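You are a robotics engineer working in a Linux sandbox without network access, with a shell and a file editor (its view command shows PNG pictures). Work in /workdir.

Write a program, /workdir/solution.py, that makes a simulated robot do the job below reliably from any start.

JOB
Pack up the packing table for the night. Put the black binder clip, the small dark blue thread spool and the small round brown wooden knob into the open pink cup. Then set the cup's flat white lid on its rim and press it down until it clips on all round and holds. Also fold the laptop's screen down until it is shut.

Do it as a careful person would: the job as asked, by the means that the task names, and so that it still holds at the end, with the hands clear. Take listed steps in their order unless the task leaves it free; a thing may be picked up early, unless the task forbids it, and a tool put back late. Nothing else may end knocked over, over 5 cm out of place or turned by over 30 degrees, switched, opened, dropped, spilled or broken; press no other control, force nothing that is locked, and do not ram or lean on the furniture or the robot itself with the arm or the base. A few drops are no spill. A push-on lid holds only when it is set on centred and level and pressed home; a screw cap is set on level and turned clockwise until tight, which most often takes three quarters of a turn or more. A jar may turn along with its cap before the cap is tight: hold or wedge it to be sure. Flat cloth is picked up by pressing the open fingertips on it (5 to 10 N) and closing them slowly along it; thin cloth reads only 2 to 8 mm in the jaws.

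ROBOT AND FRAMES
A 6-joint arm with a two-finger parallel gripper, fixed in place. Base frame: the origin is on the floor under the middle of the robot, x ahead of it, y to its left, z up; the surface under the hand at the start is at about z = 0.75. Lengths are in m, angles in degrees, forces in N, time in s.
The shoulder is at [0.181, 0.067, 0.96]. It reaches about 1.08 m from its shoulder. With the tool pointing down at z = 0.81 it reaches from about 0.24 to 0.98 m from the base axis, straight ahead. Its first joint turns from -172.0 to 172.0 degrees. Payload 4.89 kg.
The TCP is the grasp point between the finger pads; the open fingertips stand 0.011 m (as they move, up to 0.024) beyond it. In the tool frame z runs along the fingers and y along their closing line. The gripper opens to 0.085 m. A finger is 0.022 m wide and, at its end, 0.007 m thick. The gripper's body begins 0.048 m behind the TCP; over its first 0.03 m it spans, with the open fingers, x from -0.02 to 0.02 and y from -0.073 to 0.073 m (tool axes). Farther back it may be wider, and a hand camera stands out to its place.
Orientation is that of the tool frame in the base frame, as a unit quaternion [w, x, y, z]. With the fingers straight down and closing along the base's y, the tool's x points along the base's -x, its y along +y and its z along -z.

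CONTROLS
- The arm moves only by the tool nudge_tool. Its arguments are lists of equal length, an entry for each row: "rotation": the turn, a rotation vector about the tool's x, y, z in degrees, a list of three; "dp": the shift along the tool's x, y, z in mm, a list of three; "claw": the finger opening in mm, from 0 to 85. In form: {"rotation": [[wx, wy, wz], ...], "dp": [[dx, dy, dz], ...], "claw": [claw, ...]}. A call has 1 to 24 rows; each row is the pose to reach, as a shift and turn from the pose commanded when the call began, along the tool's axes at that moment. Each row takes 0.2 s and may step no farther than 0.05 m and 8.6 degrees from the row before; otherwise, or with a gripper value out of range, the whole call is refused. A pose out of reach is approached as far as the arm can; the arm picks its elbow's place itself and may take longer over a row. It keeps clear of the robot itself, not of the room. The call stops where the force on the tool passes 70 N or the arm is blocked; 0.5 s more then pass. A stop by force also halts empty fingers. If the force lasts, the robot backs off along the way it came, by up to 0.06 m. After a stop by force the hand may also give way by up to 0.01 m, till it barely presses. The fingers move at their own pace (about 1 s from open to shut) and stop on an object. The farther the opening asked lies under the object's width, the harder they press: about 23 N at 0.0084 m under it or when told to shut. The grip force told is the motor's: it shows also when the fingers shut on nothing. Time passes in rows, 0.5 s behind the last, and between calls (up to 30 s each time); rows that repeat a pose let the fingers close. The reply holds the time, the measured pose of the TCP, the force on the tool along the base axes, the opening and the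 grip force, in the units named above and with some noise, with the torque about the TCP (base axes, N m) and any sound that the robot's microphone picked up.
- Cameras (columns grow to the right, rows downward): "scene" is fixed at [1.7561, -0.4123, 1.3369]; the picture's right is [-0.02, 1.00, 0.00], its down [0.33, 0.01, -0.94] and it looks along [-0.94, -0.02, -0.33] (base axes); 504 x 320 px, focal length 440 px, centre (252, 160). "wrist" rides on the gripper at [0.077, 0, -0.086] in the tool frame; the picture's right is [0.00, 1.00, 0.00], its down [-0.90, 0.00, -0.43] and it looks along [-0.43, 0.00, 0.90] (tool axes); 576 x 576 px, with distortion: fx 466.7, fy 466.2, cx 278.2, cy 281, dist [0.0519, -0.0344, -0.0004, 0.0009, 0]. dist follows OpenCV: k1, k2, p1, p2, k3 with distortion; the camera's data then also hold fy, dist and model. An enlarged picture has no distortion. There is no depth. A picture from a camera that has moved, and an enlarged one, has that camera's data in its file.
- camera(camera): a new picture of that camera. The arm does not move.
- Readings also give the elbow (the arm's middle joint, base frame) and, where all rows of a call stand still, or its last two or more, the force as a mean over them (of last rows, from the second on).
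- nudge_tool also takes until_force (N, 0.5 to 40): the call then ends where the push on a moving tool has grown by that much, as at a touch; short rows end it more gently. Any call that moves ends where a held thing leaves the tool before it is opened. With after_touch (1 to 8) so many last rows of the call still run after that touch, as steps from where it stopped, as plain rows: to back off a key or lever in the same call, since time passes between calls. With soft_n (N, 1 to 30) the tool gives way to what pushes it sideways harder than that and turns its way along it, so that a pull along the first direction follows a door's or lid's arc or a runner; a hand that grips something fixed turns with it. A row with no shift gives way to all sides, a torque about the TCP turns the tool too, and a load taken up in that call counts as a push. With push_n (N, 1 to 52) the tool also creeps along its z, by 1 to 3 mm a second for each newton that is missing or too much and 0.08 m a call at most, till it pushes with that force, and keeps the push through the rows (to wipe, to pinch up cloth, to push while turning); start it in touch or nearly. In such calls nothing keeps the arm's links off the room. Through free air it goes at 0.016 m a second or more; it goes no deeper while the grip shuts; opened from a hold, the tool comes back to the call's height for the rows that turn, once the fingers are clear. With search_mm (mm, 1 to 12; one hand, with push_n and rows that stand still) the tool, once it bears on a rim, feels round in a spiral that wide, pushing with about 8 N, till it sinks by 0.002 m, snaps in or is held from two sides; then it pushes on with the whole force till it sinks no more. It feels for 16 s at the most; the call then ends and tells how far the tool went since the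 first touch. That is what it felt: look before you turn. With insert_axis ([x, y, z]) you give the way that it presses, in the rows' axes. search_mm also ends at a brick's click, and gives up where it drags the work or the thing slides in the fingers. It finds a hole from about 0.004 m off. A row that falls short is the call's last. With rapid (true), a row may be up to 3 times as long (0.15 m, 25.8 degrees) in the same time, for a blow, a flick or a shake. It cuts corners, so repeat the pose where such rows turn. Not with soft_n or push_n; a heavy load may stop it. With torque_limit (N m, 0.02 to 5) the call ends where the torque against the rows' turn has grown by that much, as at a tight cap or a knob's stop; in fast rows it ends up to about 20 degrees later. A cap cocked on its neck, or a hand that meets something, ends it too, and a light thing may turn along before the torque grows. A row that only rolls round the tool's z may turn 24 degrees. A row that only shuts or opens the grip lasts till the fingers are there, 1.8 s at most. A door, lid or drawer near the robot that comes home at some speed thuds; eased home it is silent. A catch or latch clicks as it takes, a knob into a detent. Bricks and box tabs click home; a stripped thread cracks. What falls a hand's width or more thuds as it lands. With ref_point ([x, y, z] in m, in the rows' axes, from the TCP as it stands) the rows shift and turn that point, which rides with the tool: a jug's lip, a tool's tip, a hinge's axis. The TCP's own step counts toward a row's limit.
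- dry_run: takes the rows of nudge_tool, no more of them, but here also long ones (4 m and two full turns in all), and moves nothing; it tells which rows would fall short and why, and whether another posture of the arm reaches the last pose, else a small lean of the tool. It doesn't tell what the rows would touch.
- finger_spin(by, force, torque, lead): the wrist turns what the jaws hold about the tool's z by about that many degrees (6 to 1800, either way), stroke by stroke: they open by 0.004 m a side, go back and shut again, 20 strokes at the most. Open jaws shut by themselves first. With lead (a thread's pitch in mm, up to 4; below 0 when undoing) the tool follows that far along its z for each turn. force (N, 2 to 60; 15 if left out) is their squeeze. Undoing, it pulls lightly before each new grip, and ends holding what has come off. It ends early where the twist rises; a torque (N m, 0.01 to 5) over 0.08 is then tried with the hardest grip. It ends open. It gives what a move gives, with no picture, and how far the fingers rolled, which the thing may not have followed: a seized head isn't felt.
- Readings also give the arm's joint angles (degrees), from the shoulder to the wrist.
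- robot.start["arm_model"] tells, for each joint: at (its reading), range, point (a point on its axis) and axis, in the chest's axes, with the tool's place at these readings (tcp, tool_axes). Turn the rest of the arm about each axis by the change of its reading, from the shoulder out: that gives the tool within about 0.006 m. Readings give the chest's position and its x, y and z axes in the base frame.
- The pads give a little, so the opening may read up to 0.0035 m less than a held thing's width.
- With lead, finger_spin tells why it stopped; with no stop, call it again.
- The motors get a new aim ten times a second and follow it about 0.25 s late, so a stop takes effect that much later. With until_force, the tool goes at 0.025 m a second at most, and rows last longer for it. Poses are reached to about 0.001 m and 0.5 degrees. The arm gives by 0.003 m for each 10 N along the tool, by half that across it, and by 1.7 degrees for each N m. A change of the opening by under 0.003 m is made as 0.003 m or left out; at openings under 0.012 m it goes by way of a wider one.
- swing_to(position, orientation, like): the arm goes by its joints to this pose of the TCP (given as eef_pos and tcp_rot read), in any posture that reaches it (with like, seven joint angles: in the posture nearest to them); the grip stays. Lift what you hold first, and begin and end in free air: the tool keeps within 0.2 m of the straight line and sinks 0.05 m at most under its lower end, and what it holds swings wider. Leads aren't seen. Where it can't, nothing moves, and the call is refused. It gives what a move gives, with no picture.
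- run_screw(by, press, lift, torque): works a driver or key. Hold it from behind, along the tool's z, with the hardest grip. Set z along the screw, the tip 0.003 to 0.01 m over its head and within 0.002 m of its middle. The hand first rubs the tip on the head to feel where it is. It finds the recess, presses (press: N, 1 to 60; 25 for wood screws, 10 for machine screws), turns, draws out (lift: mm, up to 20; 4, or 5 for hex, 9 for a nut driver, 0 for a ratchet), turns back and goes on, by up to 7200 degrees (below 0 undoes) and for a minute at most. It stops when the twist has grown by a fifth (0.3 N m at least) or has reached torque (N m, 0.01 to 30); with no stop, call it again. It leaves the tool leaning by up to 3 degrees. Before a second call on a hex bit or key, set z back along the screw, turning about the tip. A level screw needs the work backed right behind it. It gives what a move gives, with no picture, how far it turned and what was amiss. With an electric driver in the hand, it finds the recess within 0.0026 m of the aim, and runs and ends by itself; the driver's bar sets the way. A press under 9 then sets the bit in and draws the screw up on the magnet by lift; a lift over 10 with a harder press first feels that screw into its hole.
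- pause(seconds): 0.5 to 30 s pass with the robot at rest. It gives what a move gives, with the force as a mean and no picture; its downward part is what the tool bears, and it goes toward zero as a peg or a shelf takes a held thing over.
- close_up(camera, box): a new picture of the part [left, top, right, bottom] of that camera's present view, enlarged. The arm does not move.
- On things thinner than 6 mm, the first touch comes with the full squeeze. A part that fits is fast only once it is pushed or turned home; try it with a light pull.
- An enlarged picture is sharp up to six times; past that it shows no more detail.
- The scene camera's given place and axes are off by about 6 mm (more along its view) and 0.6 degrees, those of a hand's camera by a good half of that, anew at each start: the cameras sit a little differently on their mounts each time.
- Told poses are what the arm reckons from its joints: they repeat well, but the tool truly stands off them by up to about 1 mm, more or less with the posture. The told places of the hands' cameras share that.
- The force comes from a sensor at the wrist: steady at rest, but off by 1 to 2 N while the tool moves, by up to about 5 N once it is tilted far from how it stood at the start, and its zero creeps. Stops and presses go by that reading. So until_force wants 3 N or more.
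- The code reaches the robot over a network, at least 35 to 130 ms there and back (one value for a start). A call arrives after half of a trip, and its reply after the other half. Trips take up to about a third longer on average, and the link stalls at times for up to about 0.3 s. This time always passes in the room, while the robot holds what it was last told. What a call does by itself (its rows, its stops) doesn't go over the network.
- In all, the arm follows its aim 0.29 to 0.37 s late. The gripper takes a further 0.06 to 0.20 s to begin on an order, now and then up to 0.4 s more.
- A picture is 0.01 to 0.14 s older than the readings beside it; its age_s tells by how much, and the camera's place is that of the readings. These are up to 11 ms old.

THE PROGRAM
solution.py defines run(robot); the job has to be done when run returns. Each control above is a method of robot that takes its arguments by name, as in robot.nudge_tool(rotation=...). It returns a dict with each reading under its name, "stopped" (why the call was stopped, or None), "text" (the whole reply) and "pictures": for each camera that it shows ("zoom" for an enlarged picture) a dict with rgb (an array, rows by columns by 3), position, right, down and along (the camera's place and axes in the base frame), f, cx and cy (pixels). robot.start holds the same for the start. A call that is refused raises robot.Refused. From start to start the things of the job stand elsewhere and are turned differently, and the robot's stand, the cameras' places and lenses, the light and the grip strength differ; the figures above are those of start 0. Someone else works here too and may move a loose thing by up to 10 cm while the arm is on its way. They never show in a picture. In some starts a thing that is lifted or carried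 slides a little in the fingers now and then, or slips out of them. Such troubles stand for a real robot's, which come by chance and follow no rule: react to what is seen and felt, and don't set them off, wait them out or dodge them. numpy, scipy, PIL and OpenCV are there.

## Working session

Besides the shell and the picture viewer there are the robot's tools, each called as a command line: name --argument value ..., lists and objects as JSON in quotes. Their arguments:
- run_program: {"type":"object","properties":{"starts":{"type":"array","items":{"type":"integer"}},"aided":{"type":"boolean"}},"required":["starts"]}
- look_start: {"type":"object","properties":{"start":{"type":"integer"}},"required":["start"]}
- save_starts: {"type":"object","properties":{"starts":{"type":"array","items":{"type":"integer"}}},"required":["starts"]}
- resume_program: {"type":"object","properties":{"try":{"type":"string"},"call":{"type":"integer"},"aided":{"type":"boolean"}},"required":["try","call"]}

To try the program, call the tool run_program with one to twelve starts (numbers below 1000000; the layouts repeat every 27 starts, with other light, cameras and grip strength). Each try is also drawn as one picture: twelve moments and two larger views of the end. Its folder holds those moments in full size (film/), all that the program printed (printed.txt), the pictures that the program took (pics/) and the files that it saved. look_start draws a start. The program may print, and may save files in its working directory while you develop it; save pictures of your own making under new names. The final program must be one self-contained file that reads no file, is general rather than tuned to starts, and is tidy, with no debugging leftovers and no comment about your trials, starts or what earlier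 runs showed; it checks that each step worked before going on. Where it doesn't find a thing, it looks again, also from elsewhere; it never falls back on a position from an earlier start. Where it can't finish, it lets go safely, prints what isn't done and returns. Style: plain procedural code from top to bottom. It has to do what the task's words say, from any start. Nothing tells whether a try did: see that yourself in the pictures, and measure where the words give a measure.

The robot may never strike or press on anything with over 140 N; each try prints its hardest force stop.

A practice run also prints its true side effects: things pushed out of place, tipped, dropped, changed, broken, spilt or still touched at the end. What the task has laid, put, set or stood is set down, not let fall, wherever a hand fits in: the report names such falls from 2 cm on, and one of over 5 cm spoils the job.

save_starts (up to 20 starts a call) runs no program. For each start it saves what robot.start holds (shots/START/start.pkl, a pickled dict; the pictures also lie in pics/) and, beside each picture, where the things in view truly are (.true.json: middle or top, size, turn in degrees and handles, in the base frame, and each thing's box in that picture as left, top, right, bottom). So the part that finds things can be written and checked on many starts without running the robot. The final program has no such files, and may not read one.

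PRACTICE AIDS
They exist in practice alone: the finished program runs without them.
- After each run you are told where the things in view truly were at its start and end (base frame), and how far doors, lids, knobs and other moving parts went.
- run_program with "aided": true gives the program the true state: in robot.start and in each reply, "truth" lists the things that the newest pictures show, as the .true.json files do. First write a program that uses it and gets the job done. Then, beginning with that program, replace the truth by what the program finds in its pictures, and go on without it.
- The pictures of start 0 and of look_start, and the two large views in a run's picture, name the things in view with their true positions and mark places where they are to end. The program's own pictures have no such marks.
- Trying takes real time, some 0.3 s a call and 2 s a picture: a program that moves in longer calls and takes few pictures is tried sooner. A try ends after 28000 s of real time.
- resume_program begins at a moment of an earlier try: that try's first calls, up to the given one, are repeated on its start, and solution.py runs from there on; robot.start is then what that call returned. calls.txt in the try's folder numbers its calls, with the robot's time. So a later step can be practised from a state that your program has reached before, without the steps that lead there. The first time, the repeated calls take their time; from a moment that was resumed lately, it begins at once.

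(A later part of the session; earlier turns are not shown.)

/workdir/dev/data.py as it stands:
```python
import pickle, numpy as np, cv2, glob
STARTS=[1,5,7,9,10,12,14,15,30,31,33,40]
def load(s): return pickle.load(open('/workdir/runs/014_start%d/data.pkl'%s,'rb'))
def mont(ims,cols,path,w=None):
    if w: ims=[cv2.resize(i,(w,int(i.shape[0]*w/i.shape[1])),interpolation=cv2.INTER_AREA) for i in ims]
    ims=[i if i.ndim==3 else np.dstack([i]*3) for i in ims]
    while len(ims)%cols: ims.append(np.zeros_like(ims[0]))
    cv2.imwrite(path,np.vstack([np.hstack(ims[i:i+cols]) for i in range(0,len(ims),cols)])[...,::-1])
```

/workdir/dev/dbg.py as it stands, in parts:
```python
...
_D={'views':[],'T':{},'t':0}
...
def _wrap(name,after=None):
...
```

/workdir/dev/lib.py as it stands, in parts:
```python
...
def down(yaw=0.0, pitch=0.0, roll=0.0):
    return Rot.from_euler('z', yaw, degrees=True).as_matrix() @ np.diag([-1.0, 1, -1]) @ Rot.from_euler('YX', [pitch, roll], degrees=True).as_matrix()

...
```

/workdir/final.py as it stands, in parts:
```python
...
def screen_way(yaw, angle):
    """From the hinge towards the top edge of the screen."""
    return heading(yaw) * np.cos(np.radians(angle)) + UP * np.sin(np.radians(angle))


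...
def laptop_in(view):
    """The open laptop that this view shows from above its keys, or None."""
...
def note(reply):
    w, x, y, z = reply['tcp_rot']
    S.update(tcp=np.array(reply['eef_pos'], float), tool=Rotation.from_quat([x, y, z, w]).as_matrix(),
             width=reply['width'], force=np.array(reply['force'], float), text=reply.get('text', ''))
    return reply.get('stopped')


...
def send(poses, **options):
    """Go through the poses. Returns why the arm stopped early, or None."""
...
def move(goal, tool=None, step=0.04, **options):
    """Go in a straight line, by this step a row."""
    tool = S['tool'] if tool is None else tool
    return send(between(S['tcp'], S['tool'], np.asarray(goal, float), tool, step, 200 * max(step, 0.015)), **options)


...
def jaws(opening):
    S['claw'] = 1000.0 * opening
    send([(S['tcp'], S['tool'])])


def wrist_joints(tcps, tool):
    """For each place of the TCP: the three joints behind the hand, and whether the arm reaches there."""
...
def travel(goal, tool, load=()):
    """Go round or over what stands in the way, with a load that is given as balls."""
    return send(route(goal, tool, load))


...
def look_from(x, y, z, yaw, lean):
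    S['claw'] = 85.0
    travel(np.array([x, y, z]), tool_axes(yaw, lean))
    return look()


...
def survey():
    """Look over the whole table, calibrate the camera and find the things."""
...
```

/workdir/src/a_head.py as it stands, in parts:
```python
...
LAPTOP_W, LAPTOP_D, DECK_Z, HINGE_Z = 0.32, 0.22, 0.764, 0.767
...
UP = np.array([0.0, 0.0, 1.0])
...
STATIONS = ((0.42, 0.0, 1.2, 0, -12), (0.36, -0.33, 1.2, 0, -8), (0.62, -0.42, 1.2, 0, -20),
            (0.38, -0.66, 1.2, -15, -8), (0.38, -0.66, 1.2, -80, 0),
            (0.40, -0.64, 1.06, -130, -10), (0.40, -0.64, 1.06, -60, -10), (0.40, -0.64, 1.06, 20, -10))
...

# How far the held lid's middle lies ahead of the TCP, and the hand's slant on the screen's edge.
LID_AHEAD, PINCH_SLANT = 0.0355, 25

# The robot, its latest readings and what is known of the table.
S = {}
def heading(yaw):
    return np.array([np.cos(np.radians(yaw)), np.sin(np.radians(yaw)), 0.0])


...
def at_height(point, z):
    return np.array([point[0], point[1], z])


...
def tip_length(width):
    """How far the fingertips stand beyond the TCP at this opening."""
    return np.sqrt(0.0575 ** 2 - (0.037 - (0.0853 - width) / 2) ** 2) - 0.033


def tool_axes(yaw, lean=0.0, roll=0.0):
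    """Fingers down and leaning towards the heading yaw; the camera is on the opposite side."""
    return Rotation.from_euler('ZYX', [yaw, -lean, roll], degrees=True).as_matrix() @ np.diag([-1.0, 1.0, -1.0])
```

```bash
cd /workdir && cat src/e_items.py src/f_lid.py
```

```text
# ------------------------------------------------- small things into the cup

def grasp_point(name, tool):
    """Where the TCP goes for the pads to take the upper part of the thing."""
    place = S['at'][name] + (0.002 * heading(S['clip_yaw']) if name == 'clip' else 0)
    slant = 0.011 * abs(tool[2, 0]) + 0.037 * abs(tool[2, 1])
    pads = max(0.006 if name in S['fallen'] else GRIP_HEIGHT[name], 0.003 + slant) + 0.006 * abs(tool[2, 2])
    return at_height(place, TABLE_Z + pads) - (tip_length(0.03) - 0.006) * tool[:, 2]


def plan_grasp(name):
    """The pose above the thing from which the fingers can come down on it with most room."""
    outward = bearing(S['at'][name] - SHOULDER)
    yaws = np.arange(-165, 76, 15) if name != 'clip' else S['clip_yaw'] + np.arange(-540, 181, 180)
    shape = hand_shape(OPENING)

    def cost(option):
        yaw, lean, roll = option
        tool = tool_axes(*option)
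        way = grasp_point(name, tool) - np.outer([0, 0.03, 0.07, HOVER], tool[:, 2])
        return (1000 * trouble(way, tool, shape, 0.018, [name]).sum()
                + 0.3 * abs(lean) + abs(roll) + 0.04 * abs(yaw - outward))

    tool = tool_axes(*min(product([yaw for yaw in yaws if -165 <= yaw <= 75],
                                  (0, 10, 20, 30, 40, -10, -20), (0, -15, 15)), key=cost))
    return grasp_point(name, tool) - HOVER * tool[:, 2], tool


def holding():
    return 0.008 < S['width'] < OPENING - 0.003


def pick(name):
    """Take the thing and lift it a little. Returns whether it is in the hand."""
    tool = S['tool']
    if name == 'clip':
        twist = (S['clip_yaw'] - bearing(np.cross(tool[:, 1], UP)) + 90) % 180 - 90
        tool = Rotation.from_euler('z', twist, degrees=True).as_matrix() @ tool
        S['handles_ahead'] = -np.sign(heading(S['clip_yaw']) @ tool[:, 0])
    point = grasp_point(name, tool)
    S['claw'] = 1000 * OPENING
    move(point - 0.07 * tool[:, 2], tool, 0.02)
    if move(point, tool, 0.005, until_force=4):
        move(S['tcp'] - 0.003 * tool[:, 2])
    if np.linalg.norm(S['tcp'] - point) < 0.016:
        jaws(0)
        if holding():
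            move(point - 0.03 * tool[:, 2], tool, 0.015)
    if holding() and S['claw'] == 0:
        return True
    jaws(OPENING)
    move(point - HOVER * tool[:, 2], tool, 0.02)
    return False


def release_point(tool, offset):
    """Where the TCP goes for the fingers to reach as deep into the cup as they fit, offset ahead of its axis."""
    lean = np.arcsin(abs(tool[2, 0]))
    depth = 0.039 * np.cos(lean) - 0.011 * np.sin(lean)
    offset = max(offset, depth * np.tan(lean) - 0.014)
    tips = at_height(S['at']['cup'], RIM_Z - depth) + offset * heading(bearing(-tool[:, 0]))
    return tips - tip_length(0.03) * tool[:, 2]


def plan_release():
    """The most upright tool that reaches into the cup."""
    outward = bearing(S['at']['cup'] - SHOULDER)

    def cost(option):
        tool = tool_axes(outward + option[0], option[1])
        way = release_point(tool, 0.012) + np.outer([0, 0.07, 0.14], UP)
        return 1000 * trouble(way, tool, hand_shape(0.04), 0.015, ['cup']).sum() + option[1] + 0.05 * abs(option[0])

    turn, lean = min(product(range(-60, 61, 15), range(0, 41, 2)), key=cost)
    return tool_axes(outward + turn, lean)


def above_cup(rise):
    tool = plan_release()
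    return release_point(tool, 0) + rise * UP, tool


def carry_to_cup(load):
    """Bring the load above the cup. Returns whether it is there and the cup is seen below it."""
    for _ in range(3):
        before = S['at']['cup']
        travel(*above_cup(0.075), load)
        if not holding():
            return False
        if follow(look(), 'cup') and apart(before, S['at']['cup']) < 0.01:
            return holding()
        if S['at']['cup'] is before:
            move(S['tcp'] + 0.04 * UP + 0.07 * heading(bearing(S['tool'][:, 0])), None, 0.02)
            if not holding() or not follow(look(), 'cup'):
                return False
    return False


def release_in_cup(name):
    """Lower what the hand holds into the cup and let go of it where it lies well under the rim."""
    tool = S['tool']
    side = CUP_SIDE[name] * S['handles_ahead']
    for offset in (side, -side, 0):
        point = release_point(tool, offset)
        move(point + 0.062 * UP, tool, 0.01)
        if holding() and move(point, tool, 0.005, until_force=3) and holding():
            move(S['tcp'] + 0.001 * UP)
        if holding() and S['tcp'][2] < point[2] + 0.017:
            jaws(S['width'] + 0.008)
        move(point + 0.07 * UP, tool, 0.015)
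        if S['claw'] > 0 or not holding():
            return


def put_down(load):
    """Set what the hand holds on the nearest free spot of the table."""
    tool, shape = S['tool'], np.vstack([hand_shape(0.085), *load])
    spots = plan_grid(S['tcp'] - 0.3, S['tcp'] + 0.3, 0.02, TABLE_Z + 0.04).reshape(-1, 3)
    spots = spots[spots[:, 0] > S['front_edge'] + 0.08]
    spot = spots[np.argmin(10 * trouble(spots, tool, shape, 0.07) + np.linalg.norm(spots - S['tcp'], axis=1))]
    travel(spot + 0.03 * UP, tool, load)
    move(at_height(spot, TABLE_Z), tool, 0.004, until_force=3)
    jaws(min(S['width'] + 0.02, 0.085))
    move(spot + 0.08 * UP, tool, 0.02)


def lies_in_cup(name):
    view = close_look('cup', lambda: above_cup(0.14))
    return view is not None and shows_in_cup(view, name)


def pack(name):
    """Put the thing into the cup. Returns whether it is seen there."""
    for _ in range(8):
        if 'cup' not in S['at'] and not search('cup') or close_look(name, lambda: plan_grasp(name)) is None:
            break
        if not pick(name):
            continue
        del S['at'][name]
        load = [(x, 0, 0.026, 0.016) for x in ([0, -0.03 * S['handles_ahead']] if name == 'clip' else [0])]
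        if carry_to_cup(load):
            release_in_cup(name)
        if S['claw'] == 0 and holding():
            put_down(load)
            S['at'][name] = at_height(S['tcp'], TABLE_Z)
            search('cup')
            continue
        last = S['tcp']
        move(last - 0.04 * S['tool'][:, 2])
        S['fallen'].add(name)
        if apart(last, S['at']['cup']) < 0.1 and lies_in_cup(name):
            return True
        if not search(name, last):
            break
    return 'cup' in S['at'] and lies_in_cup(name)


# ----------------------------------------------------------------- the lid

def ahead_of(tool):
    """The level direction in which the tool leans, away from its camera."""
    return heading(bearing(-tool[:, 0]))


def lid_grip_point(tool, short, centre):
    """Where the TCP goes for the fingers' front corners to stand this much short of the lid's middle."""
    corner = centre - short * ahead_of(tool) + (0.0012 + 0.022 * abs(tool[2, 0])) * UP
    return corner - tool @ [-0.011, 0, 0.011]


def seat_point(tool):
    return at_height(S['at']['cup'] - LID_AHEAD * ahead_of(tool), lid_grip_point(tool, 0, RIM_Z * UP)[2])


def plan_seat(leans=(8, 12, 16, 20, 24)):
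    """Yaw and lean of the most upright tool that can set the lid on the cup."""
    outward = bearing(S['at']['cup'] - SHOULDER)

    def cost(option):
        tool = tool_axes(*option)
        way = seat_point(tool) + np.outer([0, 0.03], UP)
        return (1000 * trouble(way, tool, hand_shape(0.085), 0.02, ['cup', 'lid']).sum()
                + option[1] + 0.05 * abs(option[0] - outward))

    return min(product(outward + np.arange(-60, 61, 10), leans), key=cost)


def above_seat():
    tool = tool_axes(*plan_seat())
    return seat_point(tool) + 0.06 * UP, tool


def plan_lid_grip(facet):
    """The pose above the lid from which the fingers can take it by its edge, with room for it to slide."""
    seat_yaw, lean = plan_seat()

    def cost(yaw):
        tool = tool_axes(yaw, lean)
        way = [lid_grip_point(tool, short, S['at']['lid']) + rise * UP
               for short, rise in ((0.019, 0), (0.032, 0), (0.032, 0.05), (0.032, HOVER))]
        slid = S['at']['lid'] + 0.025 * heading(yaw)
        return (1000 * trouble(way, tool, hand_shape(0.085), 0.018, ['lid']).sum()
                + 500 * max(0.005 - gaps(slid + LID_R * circle(16), ['lid']).min(), 0)
                + 500 * max(S['front_edge'] + LID_R - slid[0], 0) + 0.05 * abs(yaw - seat_yaw))

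    tool = tool_axes(min(np.arange(-157.5, 60, LID_FACET) + facet % LID_FACET, key=cost), lean)
    return lid_grip_point(tool, 0.03, S['at']['lid']) + HOVER * UP, tool


def holding_lid():
    return S['claw'] < 85 and S['width'] > 0.081


def let_go_of_lid():
    jaws(0.085)
    move(S['tcp'] - 0.008 * ahead_of(S['tool']), None, 0.004)
    move(S['tcp'] + 0.06 * UP, None, 0.02)


def pick_lid():
    """The lid is wider than the jaws: slide them on to its near side and pinch it there."""
    tool = S['tool']
    start = lid_grip_point(tool, 0.03, S['at']['lid'])
    move(start + 0.016 * UP, tool, 0.02)
    if not move(start + 0.003 * UP, tool, 0.004, until_force=4):
        settle(start, tool)
        move(lid_grip_point(tool, 0.019, S['at']['lid']), tool, 0.002)
        jaws(0.077)
        if holding_lid():
            move(S['tcp'] + 0.02 * UP, tool, 0.01)
    if not holding_lid():
        let_go_of_lid()
    return holding_lid()


def seat_lid():
    """Carry the lid over the cup, hook its near edge over the rim and slide it forward into its seat."""
    tool = tool_axes(*plan_seat([np.degrees(np.arcsin(abs(S['tool'][2, 0])))]))
    seat, ahead, cup = seat_point(tool), ahead_of(tool), S['at']['cup']
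    held = at_height(cup, RIM_Z) - seat
    load = [(*(tool.T @ (held + point)), 0.005) for point in (LID_R - 0.005) * circle(12) + 0.005 * UP]
    beside = 0.125 * heading(bearing(S['at'].pop('lid') - cup))
    travel(seat + beside + 0.012 * UP, tool, load)
    if holding_lid():
        move(seat - 0.004 * ahead + 0.012 * UP, tool, 0.025)
    if holding_lid() and not cup_below(look()):
        put_down(load)
    if holding_lid():
        # The chord in the jaws shortens as the lid creeps forward.
        seat = seat - max(0.085 - S['width'] - 0.0004, 0) / 0.8 * ahead
        settle(seat - 0.004 * ahead + 0.004 * UP, tool)
        move(seat - 0.004 * ahead - 0.006 * UP, tool, 0.001, until_force=3)
        print('sunk', seat[2] - S['tcp'][2])
    if holding_lid():
        move(at_height(seat + 0.002 * ahead, S['tcp'][2] + 0.0003), tool, 0.001)
    S['at']['lid'] = at_height(S['tcp'] + LID_AHEAD * ahead_of(S['tool']), TABLE_Z)
    let_go_of_lid()


def fingertip_tool(places):
    """The most upright tool whose shut fingertips reach these places at the cup."""
    outward = bearing(S['at']['cup'] - SHOULDER)

    def cost(option):
        tool = tool_axes(*option)
        way = np.vstack([places, places + 0.04 * UP]) - tip_length(0) * tool[:, 2]
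        return (1000 * trouble(way, tool, hand_shape(0), 0.015, ['cup', 'lid']).sum()
                + option[1] + 0.05 * abs(option[0] - outward))

    return tool_axes(*min(product(outward + np.arange(-60, 61, 15), range(0, 45, 4)), key=cost))


def shut_fingers_at(point, tool):
    S['claw'] = 0.0
    travel(point, tool)
    jaws(0)


def nudge_lid(lid):
    """Push a lid that lies askew from its low side, till its skirt meets the rim."""
    axes = lid_axes(lid)
    offset = at_height(lid, TABLE_Z) - S['at']['cup']
    low = heading(bearing(offset + 0.1 * axes[:, 2]))
    edge = lid[:3] + axes @ (LID_R * low + 0.004 * UP)
    length = max(offset @ low, 0.0015) + 0.002
    tool = fingertip_tool(np.array([edge + 0.025 * low, edge - length * low]))
    corners = np.array([(x, y, tip_length(0) - 0.007) for x in (-0.011, 0.011) for y in (-0.0135, 0.0135)]) @ tool.T
    touch = edge - corners[np.argmin(corners @ low)]
    shut_fingers_at(at_height(touch + 0.012 * low, RIM_Z + 0.06), tool)
    if not move(touch + 0.012 * low, tool, 0.005, until_force=4):
        move(at_height(touch - length * low, touch[2] + 0.5 * (RIM_Z - 0.001 - edge[2])), tool, 0.0015, until_force=5)
    move(S['tcp'] + 0.006 * low, tool, 0.003)
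    move(S['tcp'] + 0.05 * UP, tool, 0.02)


def press_lid():
    """Press the lid's middle with the shut fingers. Returns whether it was heard to clip on."""
    top = at_height(S['at']['cup'], RIM_Z + LID_H)
    tool = fingertip_tool(top[None])
    top = top - tool @ [0.011 * min(abs(tool[2, 0]) / 0.05, 1), 0, tip_length(0)]
    shut_fingers_at(top + 0.025 * UP, tool)
    free = S['force'][2]
    touched = move(top - 0.009 * UP, tool, 0.002, until_force=4)
    for _ in range(14 if touched else 0):
        if 'heard: snap' in S['text'] or S['force'][2] - free > 55 or S['tcp'][2] < top[2] - 0.012:
            break
        send([(S['tcp'] - 0.002 * UP, S['tool'])])
    snapped = 'heard: snap' in S['text']
    print('pressed', S['tcp'][2] - top[2], S['force'][2] - free)
    move(top + 0.04 * UP, tool, 0.015)
    return snapped


def fetch_lid():
    """Take the lid from the table and lay it on the cup. Returns False if it cannot be had."""
    for attempt in range(9):
        twist = LID_FACET / 3 * (0, 0, 1, -1)[attempt % 4]
        if close_look('lid', lambda: plan_lid_grip(S['facet'] + twist)) is None:
            return False
        if pick_lid():
            seat_lid()
            S['facet'] = bearing(ahead_of(S['tool']))
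            return True
    return False


def close_cup():
    """Lay the lid on the cup and press it home. Returns whether it has clipped on and lies level."""
    snapped = False
    for _ in range(14):
        S['claw'] = 85.0
        travel(*above_seat())
        view = look()
        lid = lid_on_rim(view)
        print('lid', lid)
        if lid is None:
            before, snapped = S['at']['cup'], False
            if not (follow(view, 'cup') and apart(before, S['at']['cup']) < 0.01 or close_look('cup', above_seat)):
                return False
            if not fetch_lid():
                return False
        elif np.hypot(*lid[3:]) > np.radians(1.5) or lid[2] > RIM_Z - 0.002:
            nudge_lid(lid)
        elif snapped:
            return True
        else:
            S['at']['cup'] = at_height(lid, TABLE_Z)
            snapped = press_lid()
    return False
```

```bash
cd /workdir && cat src/g_laptop.py src/z_run.py dev/x_lap.py dev/dbg.py dev/build.sh dev/off.py
```

```text
# -------------------------------------------------------------- the laptop

def pinch_pose(angle, radius):
    """The fingers across the screen's top edge, their tips this far from the hinge."""
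    way, side = screen_way(S['laptop'][2], angle), heading(S['laptop'][2] + 90)
    tool = np.column_stack([side, np.cross(side, way), -way])
    tool = tool @ Rotation.from_euler('y', -PINCH_SLANT, degrees=True).as_matrix()
    return at_height(S['laptop'], HINGE_Z) + 0.03 * side + radius * way - tip_length(0.006) * tool[:, 2], tool


def swing_screen():
    """Pinch the screen's edge and turn it about its hinge as far as the arm reaches. Returns its angle."""
    angle = S['laptop'][3]
    S['claw'] = 45.0
    travel(*pinch_pose(angle, 0.27))
    move(*pinch_pose(angle, 0.185), 0.01, until_force=6)
    jaws(0)
    if 0.003 < S['width'] < 0.012:
        poses = []
        while angle > 50:
            way_out, tool = pinch_pose(angle - 2, 0.24)
            if not wrist_joints(way_out[None], tool)[1][0]:
                break
            angle -= 2
            poses.append(pinch_pose(angle, 0.185))
        send(poses)
    jaws(0.04)
    move(*pinch_pose(angle, 0.24), 0.015)
    move(*pinch_pose(max(angle, 85), 0.27), 0.025)
    return angle


def push_screen(angle):
    yaw = S['laptop'][2]
    tool = tool_axes(yaw, 15)

    def pushing(angle, radius):
        return (at_height(S['laptop'], HINGE_Z) + 0.03 * heading(yaw + 90) + radius * screen_way(yaw, angle)
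                - tip_length(0) * tool[:, 2])

    S['claw'] = 0.0
    move(pushing(angle + 15, 0.27), tool)
    move(pushing(angle + 15, 0.2), tool, 0.02)
    send([(pushing(a, 0.17 + 0.03 * a / (angle + 15)), tool) for a in np.arange(angle + 12, 7, -3)])
    move(pushing(-3, 0.17), tool, 0.002, until_force=15)
    print('laptop end', S['tcp'], S['force'])
    move(S['tcp'] + 0.1 * UP)


def shut_laptop():
    S['laptop'] = laptop_in(look_from(*STATIONS[2]))
    angle = swing_screen()
    print('swung to', angle)
    push_screen(angle)
    S['laptop'] = None
    look_from(*STATIONS[2])
    return True


def run(robot):
    S.clear()
    S.update(robot=robot, claw=85.0, mount=np.zeros(8), at={}, fallen=set(), laptop=None,
             room=np.ones((1, 1)), handles_ahead=1, facet=LID_FACET / 2)
    note(robot.start)
    S['camera_place'] = S['tool'].T @ (np.array(robot.start['pictures']['wrist']['position']) - S['tcp'])
    survey()
    for name in ('clip', 'spool', 'knob'):
        print(name, pack(name))
    print('lid', close_cup())
    print('laptop', shut_laptop())
def _truth():
    r=S['robot']._r.camera(camera='scene'); L=[t for t in r['truth'] if t['name']=='laptop lid'][0]
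    o=np.array(L['pivot']); _D.setdefault('o',o)
    return '%.1f %s %.2f'%(L['now'],np.round(1000*(o-_D['o'])).astype(int).tolist(),L['axis'][0])
_note=note
def note(r):
    S['torque']=np.array(r['ft_torque']); S['ff']=r['finger_force']; return _note(r)
def _run(robot):
    S.clear()
    S.update(robot=robot, claw=85.0, mount=np.zeros(8), at={}, fallen=set(), laptop=None, room=np.ones((1, 1)), handles_ahead=1)
    note(robot.start)
    L=[t for t in robot.start['truth'] if t['name']=='laptop lid'][0]
    S['laptop']=np.array([*L['pivot'][:2],12,128]); _truth()
    side=heading(102); hinge=at_height(S['laptop'],HINGE_Z)
    def pose(angle,radius,twist=0,along=0.09):
        way=screen_way(12,angle-twist); tool=np.column_stack([side,np.cross(side,way),-way])
        return hinge+along*side+radius*screen_way(12,angle)-tip_length(0.006)*tool[:,2],tool
    def log(tag,ang,t=True):
        F=-(S['force']-F0); T=-(S['torque']-T0)
        print(tag,'Fh %.1f Fd %.1f Ft %.1f Fr %.1f C %.2f M %.2f w %.4f'%(F@heading(12),-F[2],F@screen_way(12,ang-90),-F@screen_way(12,ang),T@side,(T+np.cross(S['tcp']-hinge,F))@side,S['width']),_truth() if t else '')
        return F@screen_way(12,ang-90)
    S['claw']=40.0
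    travel(*pose(128,0.27)); R0=0.158
    print(move(*pose(128,R0),0.01,until_force=6))
    send([(S['tcp'],S['tool'])]*2); F0,T0=S['force'],S['torque']
    jaws(0); log('grip %.0f'%S['ff'],128,False)
    for tw in range(2,31,2):
        move(*pose(128,R0,tw))
        if log('tw%d'%tw,128,False)<-4 and tw>4: break
    tw-=2
    for ang in range(120,55,-16):
        if send([pose(a,R0,tw) for a in np.arange(ang+(6 if ang==120 else 14),ang-1,-2)]): break
        log('a%d'%ang,ang)
    move(*pose(ang,R0)); jaws(0.04); log('open',ang)


# ---- debug wrapper (development only)
import pickle, time as _time
_N={'clip':'binder clip','spool':'thread spool','knob':'drawer knob','cup':'dessert cup','lid':'lid'}
_D={'views':[],'T':{},'t':0}
class _Spy:
    def __init__(s,r): s._r=r; s.start=r.start; s.Refused=r.Refused; s.n=0
    def __getattr__(s,k):
        f=getattr(s._r,k)
        def g(**kw):
            r=f(**kw); s.n+=1; _D['t']=r.get('time',_D['t'])
            if k=='camera':
                _D['T'].update({t['name']:t for t in r.get('truth') or []})
                _D['views'].append(dict(tag=_D.get('tag'),n=s.n,pic=r['pictures'][kw['camera']],p=S['tcp'],R=S['tool'],w=S['width'],truth=r.get('truth') or [],mount=S['mount'],place=S['camera_place'],at=dict(S['at']),cast=S.get('cast'),held=S.get('lid_held')))
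            else:
                h=[l for l in r['text'].split('\n') if l.startswith('heard')]
                if h or (r['stopped'] and ('until_force' not in kw or 'asked' not in r['stopped'] or _D.get('tag') in ('pick','release_in_cup','pick_lid','swing_screen'))):
                    print('  !',s.n,_D.get('tag'),(r['stopped'] or '')[:40],h or '',np.round(r['eef_pos'],4).tolist(),'w',r['width'])
            return r
        return g
def _tr(n):
    t=_D['T'].get(_N[n]); return t and np.array(t['centre'])
def _wrap(name,after=None):
    f=globals().get(name)
    if f is None: return
    def g(*a,**k):
        old=_D.get('tag'); _D['tag']=name; _D['arg']=a
        try: r=f(*a,**k)
        finally: _D['tag']=old
        if after: after(a,r)
        return r
    globals()[name]=g
def _ang():
    return np.round(Rotation.from_matrix(S['tool']@np.diag([-1.,1,-1])).as_euler('ZYX',degrees=True)*[1,-1,1]).astype(int).tolist()
def _say(tag): return lambda a,r: print(' ',S['robot'].n,tag,*[x for x in a if isinstance(x,str)],r if r is None or isinstance(r,(bool,np.bool_,float,str)) else 'ok',_ang(),'w',S['width'])
_wrap('survey',lambda a,r: print('found',*['%s:%s'%(n,'?' if _tr(n) is None else '%.0f'%(1000*apart(p,_tr(n)))) for n,p in S['at'].items()],S['laptop'] is not None))
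_wrap('close_look')
for _n in ('search','put_down'): _wrap(_n,_say(_n))
for _n in ('pick','release_in_cup','pick_lid','press_lid','nudge_lid','swing_screen'): _wrap(_n,_say(_n))
for _n in ('carry_to_cup','seat_lid','push_screen','close_cup'): _wrap(_n)
_run=run
def run(robot):
    t0=_time.process_time()
    try: _run(_Spy(robot))
    finally:
        pickle.dump(_D['views'],open('data.pkl','wb')); print('t',_D['t'],'cpu %.0f'%(_time.process_time()-t0),'calls',S['robot'].n,'pics',len(_D['views']))
cd /workdir; cat src/*.py > final.py; if [ "$1" = final ]; then cp final.py solution.py; else cat final.py dev/dbg.py $1 > solution.py; fi; python -m pyflakes solution.py 2>/dev/null; python -c "import solution"
import sys, time; sys.path.insert(0,'/workdir/dev')
from data import *
for f in sorted(glob.glob('/workdir/src/*.py')): exec(compile(open(f).read(),f,'exec'))
np.set_printoptions(precision=2,suppress=True,linewidth=200)
CLIP_PROFILE=((-0.010,0),(-0.008,0.016),(0.005,0.0125),(0.010,0.002))
def tip_length(w): return np.sqrt(0.0575**2-(0.037-(0.0853-w)/2)**2)-0.033
NAMES={'clip':'binder clip','spool':'thread spool','knob':'drawer knob','cup':'dessert cup','lid':'lid'}
def views_of(s,cal=False):
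    d=load(s); S.clear(); S['fallen']=set(); S['front_edge']=0; S['camera_place']=np.array([.077,0,-.086]); S['mount']=np.zeros(8) if cal else pickle.load(open('/workdir/dev/mounts8.pkl','rb'))[s]
    V=[make_view(x['pic'],x['p'],x['R'],x['w']) for x in d]
    T={}
    for x in d:
        for t in x['truth']: T.setdefault(t['name'],t)
    for x,v in zip(d,V):
        T=dict(T,**{t['name']:t for t in x['truth']}); v['T']=T; v['rgb']=x['pic']['rgb']; v['tag']=x['tag']
    return V
def true_pos(v,n):
    t=v['T'][NAMES[n]]; c=np.array(t['centre'])
    if n=='clip': c=c-0.015*heading(t['yaw']+90)
    return c
def run_views(name):
    d=pickle.load(open(glob.glob('/workdir/runs/%s/**/data.pkl'%name,recursive=True)[0],'rb'))
    S.clear(); S.update(front_edge=0,camera_place=d[-1]['place'],mount=d[-1]['mount'],fallen=set()); V=[]; T={}
    for x in d:
        v=make_view(x['pic'],x['p'],x['R'],x['w']); T=dict(T,**{t['name']:t for t in x['truth']})
        v.update(T=T,rgb=x['pic']['rgb'],tag=x['tag'],n=x['n'],p=x['p'],R=x['R'],w=x['w'],at=x['at'],held=x.get('held')); V.append(v)
    return V
def lab(v,im=None):
    im=(v['rgb'] if im is None else im).copy(); cv2.putText(im,'%d %s'%(v['n'],v['tag']),(5,25),0,0.8,(255,255,0),2); return im
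```

View /workdir/start0/pics/000_scene.png

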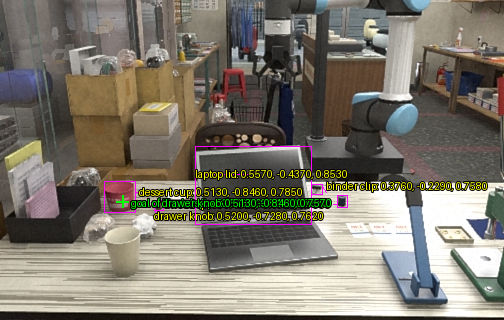

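```bash
cd /workdir && ls runs | tail -20; cat runs/018_start1/printed.txt | head -40; nproc
```

```text
014_start14
014_start15
014_start30
014_start31
014_start33
014_start40
014_start5
014_start7
014_start9
015_start1
015_start12
015_start6
016_start0
016_start1
016_start12
016_start4
017_start1
018_start0
018_start1
018_start28
None
grip 33 Fh 3.4 Fd -0.2 Ft 2.8 Fr 1.9 C 0.04 M 0.54 w 0.0060 
tw2 Fh 2.3 Fd -2.5 Ft 3.4 Fr -0.5 C 0.44 M 1.06 w 0.0060 
tw4 Fh 4.2 Fd -1.6 Ft 4.3 Fr 1.3 C 1.20 M 1.99 w 0.0072 
tw6 Fh 0.9 Fd -2.1 Ft 2.0 Fr -1.1 C 1.30 M 1.66 w 0.0092 
tw8 Fh 1.1 Fd -0.3 Ft 1.0 Fr 0.4 C 1.87 M 2.06 w 0.0108 
tw10 Fh 2.4 Fd 1.6 Ft 0.9 Fr 2.8 C 1.69 M 1.87 w 0.0133 
tw12 Fh 1.7 Fd 1.3 Ft 0.5 Fr 2.1 C 1.64 M 1.75 w 0.0148 
tw14 Fh 1.6 Fd 3.4 Ft -0.8 Fr 3.7 C 1.84 M 1.71 w 0.0172 
tw16 Fh 4.3 Fd 6.1 Ft -0.4 Fr 7.4 C 1.80 M 1.78 w 0.0192 
tw18 Fh 5.5 Fd 9.2 Ft -1.3 Fr 10.7 C 1.59 M 1.43 w 0.0208 
tw20 Fh 7.2 Fd 8.1 Ft 0.6 Fr 10.8 C 1.86 M 2.07 w 0.0227 
tw22 Fh 7.9 Fd 10.3 Ft -0.1 Fr 13.0 C 1.82 M 1.92 w 0.0256 
tw24 Fh 9.2 Fd 11.4 Ft 0.2 Fr 14.6 C 1.86 M 2.05 w 0.0279 
tw26 Fh 6.2 Fd 12.0 Ft -2.5 Fr 13.3 C 1.89 M 1.57 w 0.0296 
tw28 Fh 7.1 Fd 8.9 Ft 0.1 Fr 11.4 C 1.87 M 2.03 w 0.0320 
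tw30 Fh 7.7 Fd 12.7 Ft -1.8 Fr 14.7 C 1.87 M 1.73 w 0.0335 
a120 Fh 7.2 Fd 5.4 Ft 3.5 Fr 8.3 C 1.51 M 2.20 w 0.0360 119.8 [11, 1, 0] 0.20
a104 Fh 6.7 Fd 9.4 Ft 4.2 Fr 10.7 C 1.18 M 2.07 w 0.0348 103.6 [12, 1, 0] 0.20
a88 Fh 3.6 Fd 20.3 Ft 4.3 Fr 20.2 C 1.02 M 2.06 w 0.0345 87.8 [12, 1, 0] 0.20
a72 Fh -8.0 Fd 38.2 Ft 4.2 Fr 38.8 C 0.60 M 1.86 w 0.0345 71.7 [11, 1, 0] 0.20
a56 Fh -18.6 Fd 39.1 Ft 6.4 Fr 42.8 C 0.46 M 1.01 w 0.0368 60.6 [4, 2, 0] 0.21
open Fh -0.3 Fd -0.9 Ft -0.8 Fr -0.6 C -0.00 M -0.13 w 0.0400 51.5 [-9, -8, 0] 0.22
t 43.1 cpu 1 calls 26 pics 0
2
```

```bash
cd /workdir && cat runs/018_start0/printed.txt runs/018_start28/printed.txt; cat runs/016_start0/printed.txt; ls runs/016_start0; python - <<'E'
import json,glob
for f in sorted(glob.glob('/workdir/shots/*/pics/*scene*.true.json'))[:30]:
    d=json.load(open(f)); d=d if isinstance(d,list) else d.get('things',d)
    for t in d:
        if 'laptop' in t['name']: print(f.split('/')[3],t['name'],{k:v for k,v in t.items() if k in('pivot','now','centre','yaw','axis')})
E
```

```text
None
grip 22 Fh 3.1 Fd 0.4 Ft 2.2 Fr 2.2 C -0.11 M 0.28 w 0.0060 
tw2 Fh 2.8 Fd -1.6 Ft 3.2 Fr 0.5 C 0.54 M 1.12 w 0.0060 
tw4 Fh 1.3 Fd -1.1 Ft 1.7 Fr -0.1 C 0.78 M 1.08 w 0.0076 
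tw6 Fh 1.0 Fd -3.5 Ft 2.9 Fr -2.2 C 1.01 M 1.54 w 0.0092 
tw8 Fh -1.2 Fd -3.5 Ft 1.2 Fr -3.5 C 1.24 M 1.45 w 0.0108 
tw10 Fh -0.4 Fd -2.2 Ft 1.0 Fr -2.0 C 1.15 M 1.34 w 0.0132 
tw12 Fh 1.4 Fd 0.5 Ft 0.8 Fr 1.3 C 1.17 M 1.32 w 0.0149 
tw14 Fh 3.6 Fd 3.6 Ft 0.6 Fr 5.1 C 1.05 M 1.20 w 0.0172 
tw16 Fh 4.0 Fd 5.2 Ft -0.0 Fr 6.6 C 1.05 M 1.09 w 0.0200 
tw18 Fh 6.4 Fd 6.5 Ft 1.0 Fr 9.0 C 1.04 M 1.30 w 0.0208 
tw20 Fh 5.4 Fd 6.4 Ft 0.3 Fr 8.3 C 1.11 M 1.23 w 0.0236 
tw22 Fh 6.4 Fd 5.9 Ft 1.4 Fr 8.6 C 1.08 M 1.42 w 0.0256 
tw24 Fh 6.3 Fd 7.1 Ft 0.6 Fr 9.5 C 1.05 M 1.24 w 0.0284 
tw26 Fh 6.5 Fd 6.9 Ft 0.9 Fr 9.5 C 1.01 M 1.27 w 0.0304 
tw28 Fh 5.7 Fd 7.9 Ft -0.4 Fr 9.7 C 0.93 M 0.98 w 0.0320 
tw30 Fh 6.5 Fd 8.9 Ft -0.3 Fr 11.0 C 0.98 M 1.05 w 0.0340 
a120 Fh 6.4 Fd 7.4 Ft 1.9 Fr 9.6 C 0.68 M 1.11 w 0.0344 118.1 [4, 1, 0] 0.20
a104 Fh 5.8 Fd 12.3 Ft 2.6 Fr 13.3 C 0.48 M 1.11 w 0.0332 101.9 [5, 0, 0] 0.20
a88 Fh 1.9 Fd 20.7 Ft 2.6 Fr 20.6 C 0.53 M 1.27 w 0.0328 85.7 [5, 0, 0] 0.20
a72 Fh -7.5 Fd 33.0 Ft 3.0 Fr 33.7 C 0.55 M 1.54 w 0.0332 69.5 [5, 0, 0] 0.20
a56 Fh -13.5 Fd 28.8 Ft 4.9 Fr 31.4 C 0.79 M 1.48 w 0.0332 56.5 [0, -1, 0] 0.23
open Fh -1.5 Fd 5.2 Ft 1.6 Fr 5.2 C -0.04 M 0.26 w 0.0400 53.5 [-4, -4, 0] 0.22
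t 41.9 cpu 1 calls 26 pics 0
None
grip 26 Fh 2.2 Fd 0.1 Ft 1.7 Fr 1.4 C -0.04 M 0.26 w 0.0061 
tw2 Fh 3.2 Fd -4.0 Ft 4.9 Fr -1.2 C 0.57 M 1.47 w 0.0061 
tw4 Fh -0.6 Fd -4.2 Ft 2.1 Fr -3.7 C 1.15 M 1.52 w 0.0071 
tw6 Fh -2.1 Fd -0.8 Ft -1.2 Fr -1.9 C 1.17 M 0.95 w 0.0088 
tw8 Fh -0.1 Fd 0.0 Ft -0.0 Fr -0.0 C 1.38 M 1.37 w 0.0105 
tw10 Fh 2.6 Fd 1.9 Ft 0.9 Fr 3.1 C 1.58 M 1.75 w 0.0120 
tw12 Fh 5.4 Fd 7.2 Ft -0.2 Fr 9.0 C 1.51 M 1.54 w 0.0147 
tw14 Fh 6.4 Fd 9.7 Ft -0.9 Fr 11.6 C 1.50 M 1.40 w 0.0164 
tw16 Fh 7.6 Fd 10.2 Ft -0.3 Fr 12.7 C 1.42 M 1.46 w 0.0189 
tw18 Fh 7.3 Fd 12.6 Ft -2.0 Fr 14.4 C 1.27 M 1.01 w 0.0216 
tw20 Fh 9.8 Fd 12.8 Ft -0.1 Fr 16.1 C 1.45 M 1.56 w 0.0231 
tw22 Fh 10.5 Fd 14.3 Ft -0.6 Fr 17.7 C 1.48 M 1.54 w 0.0256 
tw24 Fh 10.1 Fd 15.2 Ft -1.4 Fr 18.2 C 1.55 M 1.48 w 0.0279 
tw26 Fh 8.0 Fd 11.6 Ft -0.8 Fr 14.1 C 1.59 M 1.59 w 0.0304 
tw28 Fh 8.0 Fd 11.2 Ft -0.6 Fr 13.8 C 1.52 M 1.58 w 0.0315 
tw30 Fh 8.9 Fd 12.2 Ft -0.5 Fr 15.1 C 1.56 M 1.66 w 0.0340 
a120 Fh 10.0 Fd 10.1 Ft 3.6 Fr 13.7 C 1.07 M 1.84 w 0.0353 118.0 [4, 1, 0] 0.20
a104 Fh 6.9 Fd 12.7 Ft 3.6 Fr 14.0 C 0.76 M 1.60 w 0.0336 101.5 [5, 1, 0] 0.20
a88 Fh 2.5 Fd 17.5 Ft 3.1 Fr 17.4 C 0.68 M 1.46 w 0.0332 85.6 [5, 1, 0] 0.20
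a72 Fh -6.9 Fd 24.7 Ft 1.1 Fr 25.6 C 0.71 M 1.25 w 0.0328 69.2 [5, 1, 0] 0.20
a56 Fh -8.7 Fd 15.5 Ft 1.4 Fr 17.7 C 0.58 M 0.60 w 0.0309 57.7 [-6, 1, 0] 0.22
open Fh 0.7 Fd -2.0 Ft -0.6 Fr -2.0 C 0.07 M -0.03 w 0.0399 53.2 [-7, -3, 0] 0.22
t 41.0 cpu 1 calls 26 pics 0
found clip:14 spool:1 knob:1 cup:2 lid:1 True
  31 pick clip True [-20, 0, 0] w 0.032
  39 release_in_cup clip None [-62, 20, 0] w 0.04
clip True
  50 pick spool True [-15, 0, 0] w 0.0264
  64 release_in_cup spool None [-62, 20, 0] w 0.0344
spool True
  75 pick knob True [-60, 0, 0] w 0.0268
  88 release_in_cup knob None [-62, 20, 0] w 0.0348
knob True
  106 pick_lid True [-56, 8, 0] w 0.0853
sunk 0.0036285591759641633
touch 0.8243767883178833 1.2
  ! 134 press_lid  ['heard: snap'] [0.5139, -0.8475, 0.8491] w 0.0
pressed 0.8225767883178833 18.799999999999997
  135 press_lid True [-62, 20, 0] w 0.0
lid True
  150 swing_screen 49.257932385305196 [-76, 25, -6] w 0.04
swung to 49.257932385305196
laptop end [ 0.7791 -0.3599  0.7979] [-1.  -0.4  0.4]
laptop True
t 268.2 cpu 17 calls 158 pics 31
calls.txt
data.pkl
film
film.png
pics
printed.txt
solution.py
0 laptop lid {'centre': [0.557, -0.437, 0.853], 'axis': [0.21, -0.98, 0.0], 'pivot': [0.624, -0.422, 0.767], 'now': 128.0}
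1 laptop lid {'centre': [0.557, -0.487, 0.853], 'axis': [0.21, -0.98, 0.0], 'pivot': [0.624, -0.472, 0.767], 'now': 128.0}
10 laptop lid {'centre': [0.607, -0.387, 0.853], 'axis': [0.21, -0.98, 0.0], 'pivot': [0.674, -0.372, 0.767], 'now': 128.0}
11 laptop lid {'centre': [0.557, -0.387, 0.853], 'axis': [0.21, -0.98, 0.0], 'pivot': [0.624, -0.372, 0.767], 'now': 128.0}
12 laptop lid {'centre': [0.507, -0.487, 0.853], 'axis': [0.21, -0.98, 0.0], 'pivot': [0.574, -0.473, 0.767], 'now': 128.0}
13 laptop lid {'centre': [0.607, -0.437, 0.853], 'axis': [0.21, -0.98, 0.0], 'pivot': [0.674, -0.423, 0.767], 'now': 128.0}
14 laptop lid {'centre': [0.557, -0.437, 0.853], 'axis': [0.21, -0.98, 0.0], 'pivot': [0.624, -0.422, 0.767], 'now': 128.0}
15 laptop lid {'centre': [0.507, -0.387, 0.853], 'axis': [0.21, -0.98, 0.0], 'pivot': [0.574, -0.372, 0.767], 'now': 128.0}
2 laptop lid {'centre': [0.557, -0.437, 0.853], 'axis': [0.21, -0.98, 0.0], 'pivot': [0.624, -0.423, 0.767], 'now': 128.0}
3 laptop lid {'centre': [0.557, -0.437, 0.853], 'axis': [0.21, -0.98, 0.0], 'pivot': [0.624, -0.422, 0.767], 'now': 128.0}
4 laptop lid {'centre': [0.557, -0.487, 0.853], 'axis': [0.21, -0.98, 0.0], 'pivot': [0.624, -0.473, 0.767], 'now': 128.0}
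5 laptop lid {'centre': [0.607, -0.387, 0.853], 'axis': [0.21, -0.98, 0.0], 'pivot': [0.674, -0.372, 0.767], 'now': 128.0}
6 laptop lid {'centre': [0.557, -0.387, 0.853], 'axis': [0.21, -0.98, 0.0], 'pivot': [0.624, -0.373, 0.767], 'now': 128.0}
6 laptop {'centre': [0.73, -0.35, 0.757], 'yaw': 102.0}
7 laptop lid {'centre': [0.557, -0.387, 0.853], 'axis': [0.21, -0.98, 0.0], 'pivot': [0.624, -0.372, 0.767], 'now': 128.0}
8 laptop lid {'centre': [0.557, -0.437, 0.853], 'axis': [0.21, -0.98, 0.0], 'pivot': [0.624, -0.422, 0.767], 'now': 128.0}
9 laptop lid {'centre': [0.557, -0.387, 0.853], 'axis': [0.21, -0.98, 0.0], 'pivot': [0.624, -0.373, 0.767], 'now': 128.0}
```

```bash
cd /workdir && cat > src/g_laptop.py <<'E'
# -------------------------------------------------------------- the laptop

def on_screen(angle, radius, along):
    """The point of the screen's plane that lies this far from the hinge and this far left of its middle."""
    yaw = S['laptop'][2]
    return at_height(S['laptop'], HINGE_Z) + along * heading(yaw + 90) + radius * screen_way(yaw, angle)


def pinch_pose(angle, radius, twist=0):
    """The fingers across the screen's top edge, twisted about their tips in the sense that shuts it."""
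    way, side = screen_way(S['laptop'][2], angle - twist), heading(S['laptop'][2] + 90)
    return on_screen(angle, radius, 0.09) + tip_length(0.006) * way, np.column_stack([side, np.cross(side, way), -way])


def within_reach(tcp, tool):
    return wrist_joints(tcp[None], tool)[1][0]


def swing_screen():
    """Pinch the screen and turn it most of the way down. Returns whether it stayed in the fingers.

    A push on the upright screen would slide the whole laptop, so the twisted hand turns the stiff hinge.
    """
    angle, radius = S['laptop'][3], PINCH_RADIUS
    S['claw'] = 45.0
    if travel(*pinch_pose(angle, 0.27)) or move(*pinch_pose(angle, radius), 0.01, until_force=6):
        move(*pinch_pose(angle, 0.27), 0.02)
        return False
    send([(S['tcp'], S['tool'])] * 2)
    free = S['force']
    jaws(0)
    held = 0.003 < S['width'] < 0.012 and not move(*pinch_pose(angle, radius, PINCH_TWIST), 0.015)
    while held and angle > 54:
        arc = [a for a in angle - np.arange(2, 13, 2) if a > 50 and within_reach(*pinch_pose(a, radius, PINCH_TWIST))]
        if not arc:
            break
        held = not send([pinch_pose(a, radius, PINCH_TWIST) for a in arc]) and S['width'] > 0.003
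        angle = arc[-1]
        # Give way to what pushes or pulls along the screen.
        radius += np.clip(0.0003 * (S['force'] - free) @ screen_way(S['laptop'][2], angle), -0.003, 0.003)
    S['laptop'][3] = angle
    move(*pinch_pose(angle, radius), 0.015)
    jaws(0.045)
    move(*pinch_pose(angle, 0.25, -25), 0.012)
    return held


def push_screen():
    """Push the screen's back down with the shut fingers. Returns whether it is felt to lie on the keys."""
    tool, first = tool_axes(S['laptop'][2], 15), S['laptop'][3] + 15
    corner = tool @ [0.011, 0, tip_length(0)]
    S['claw'] = 0.0
    travel(on_screen(first, 0.2, 0.03) - corner, tool)
    send([(on_screen(a, 0.17 + 0.03 * a / first, 0.03) - corner, tool) for a in np.arange(first - 3, 7, -3)])
    shut = False
    for _ in range(3):
        touched = move(on_screen(-3, 0.17, 0.03) - corner, tool, 0.002, until_force=15)
        shut = bool(touched) and (S['tcp'] + corner)[2] < HINGE_Z + 0.007
        if shut or S['force'][2] > 35:
            break
    move(S['tcp'] + 0.15 * UP)
    return shut


def find_laptop():
    """Look for the open laptop from above its keys. Returns whether it is seen."""
    x, y, z, yaw, lean = STATIONS[2]
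    for dx, dy in ((0, 0), (0.04, 0.08), (0.02, -0.08), (-0.06, 0)):
        laptop = laptop_in(look_from(x + dx, y + dy, z, yaw, lean))
        if laptop is not None:
            S['laptop'] = laptop
            return True
    return False


def shut_laptop():
    """Returns whether the laptop is shut."""
    for _ in range(3):
        if not find_laptop() and (S['laptop'] is None or S['laptop'][3] > 85):
            return False
        if S['laptop'][3] < 85 or swing_screen():
            if push_screen():
                S['laptop'][3] = 0
                return True
    return False


E
python - <<'E'
import re
p='/workdir/src/a_head.py'; s=open(p).read()
s=s.replace("""# How far the held lid's middle lies ahead of the TCP, and the hand's slant on the screen's edge.
LID_AHEAD, PINCH_SLANT = 0.0355, 25
""","""# How far the held lid's middle lies ahead of the TCP.
LID_AHEAD = 0.0355

# The hand on the laptop's screen: the fingertips' distance from the hinge, and their twist.
PINCH_RADIUS, PINCH_TWIST = 0.158, 12
""")
open(p,'w').write(s)
E
cat > dev/t20.py <<'E'
from off import *
for px in (0.574,0.624,0.674):
  for py in (-0.372,-0.422,-0.473):
    S['laptop']=np.array([px,py,12,128])
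    f=lambda *a: min([x for x in range(128,20,-2) if within_reach(*pinch_pose(x,*a))])
    print(px,py,f(0.158,12),f(0.158,0),f(0.25,-25),f(0.2,-12), within_reach(on_screen(0,0.17,0.03)+0.03*UP,tool_axes(12,15)), within_reach(on_screen(0,0.17,0.03)+0.18*UP,tool_axes(12,15)),within_reach(on_screen(40,0.19,0.03)+0.03*UP,tool_axes(12,15)))
E
cd dev && python t20.py
```

```text
0.574 -0.372 42 34 32 32 True True True
0.574 -0.422 46 36 34 36 True True True
0.574 -0.473 48 40 38 38 True True True
0.624 -0.372 54 44 42 42 True True True
0.624 -0.422 56 48 44 46 True True True
0.624 -0.473 58 50 46 48 True True True
0.674 -0.372 62 54 50 52 True True True
0.674 -0.422 64 56 52 54 True True True
0.674 -0.473 68 60 54 56 True True True
```

```bash
cd /workdir && python - <<'E'
p='/workdir/src/g_laptop.py'; s=open(p).read()
s=s.replace('''def within_reach(tcp, tool):
    return wrist_joints(tcp[None], tool)[1][0]
''','''def twisted_pinch(angle, radius):
    """The most twisted pinch that the arm reaches at this angle, or None."""
    for twist in range(PINCH_TWIST, -1, -1):
        tcp, tool = pinch_pose(angle, radius, twist)
        if wrist_joints(tcp[None], tool)[1][0]:
            return tcp, tool
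    return None
''')
s=s.replace('''    while held and angle > 54:
        arc = [a for a in angle - np.arange(2, 13, 2) if a > 50 and within_reach(*pinch_pose(a, radius, PINCH_TWIST))]
        if not arc:
            break
        held = not send([pinch_pose(a, radius, PINCH_TWIST) for a in arc]) and S['width'] > 0.003
        angle = arc[-1]
        # Give way to what pushes or pulls along the screen.
        radius += np.clip(0.0003 * (S['force'] - free) @ screen_way(S['laptop'][2], angle), -0.003, 0.003)
''','''    while held:
        arc = [a for a in angle - np.arange(2, 13, 2) if a > 52 and twisted_pinch(a, radius)]
        if not arc:
            break
        held = not send([twisted_pinch(a, radius) for a in arc]) and S['width'] > 0.003
        angle = arc[-1]
        # Keep the push towards the hinge light; once the screen leans forward, it steadies the base.
        push = (S['force'] - free) @ screen_way(S['laptop'][2], angle)
        radius += np.clip(0.0003 * (push - (8 if angle < 85 else 0)), -0.003, 0.003)
''')
s=s.replace("on_screen(angle, radius, 0.09)","on_screen(angle, radius, 0.11)")
open(p,'w').write(s)
E
cat > dev/x_lap.py <<'E'
def _truth():
    r=S['robot']._r.camera(camera='scene'); L=[t for t in r['truth'] if t['name']=='laptop lid'][0]
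    o=np.array(L['pivot']); _D.setdefault('o',o)
    return '%.1f %s %.2f'%(L['now'],np.round(1000*(o-_D['o'])).astype(int).tolist(),L['axis'][0])
_send=send
def send(poses,**k):
    r=_send(poses,**k)
    if _D.get('tag')=='swing_screen' and S['claw']==0 and len(poses)>1: print('   F',np.round(S['force']).astype(int).tolist(),S['width'],end=';')
    return r
_wrap('swing_screen',lambda a,r: print('swung',S['laptop'][3],_truth()))
_wrap('push_screen',lambda a,r: print('pushed',r,_truth()))
def _run(robot):
    S.clear()
    S.update(robot=robot, claw=85.0, mount=np.zeros(8), at={}, fallen=set(), laptop=None, room=np.ones((1, 1)), handles_ahead=1)
    note(robot.start)
    S['camera_place'] = S['tool'].T @ (np.array(robot.start['pictures']['wrist']['position']) - S['tcp'])
    survey(); print(S['laptop'],_truth())
    print(shut_laptop())
E
sh dev/build.sh dev/x_lap.py
```

```text
(no output)
```

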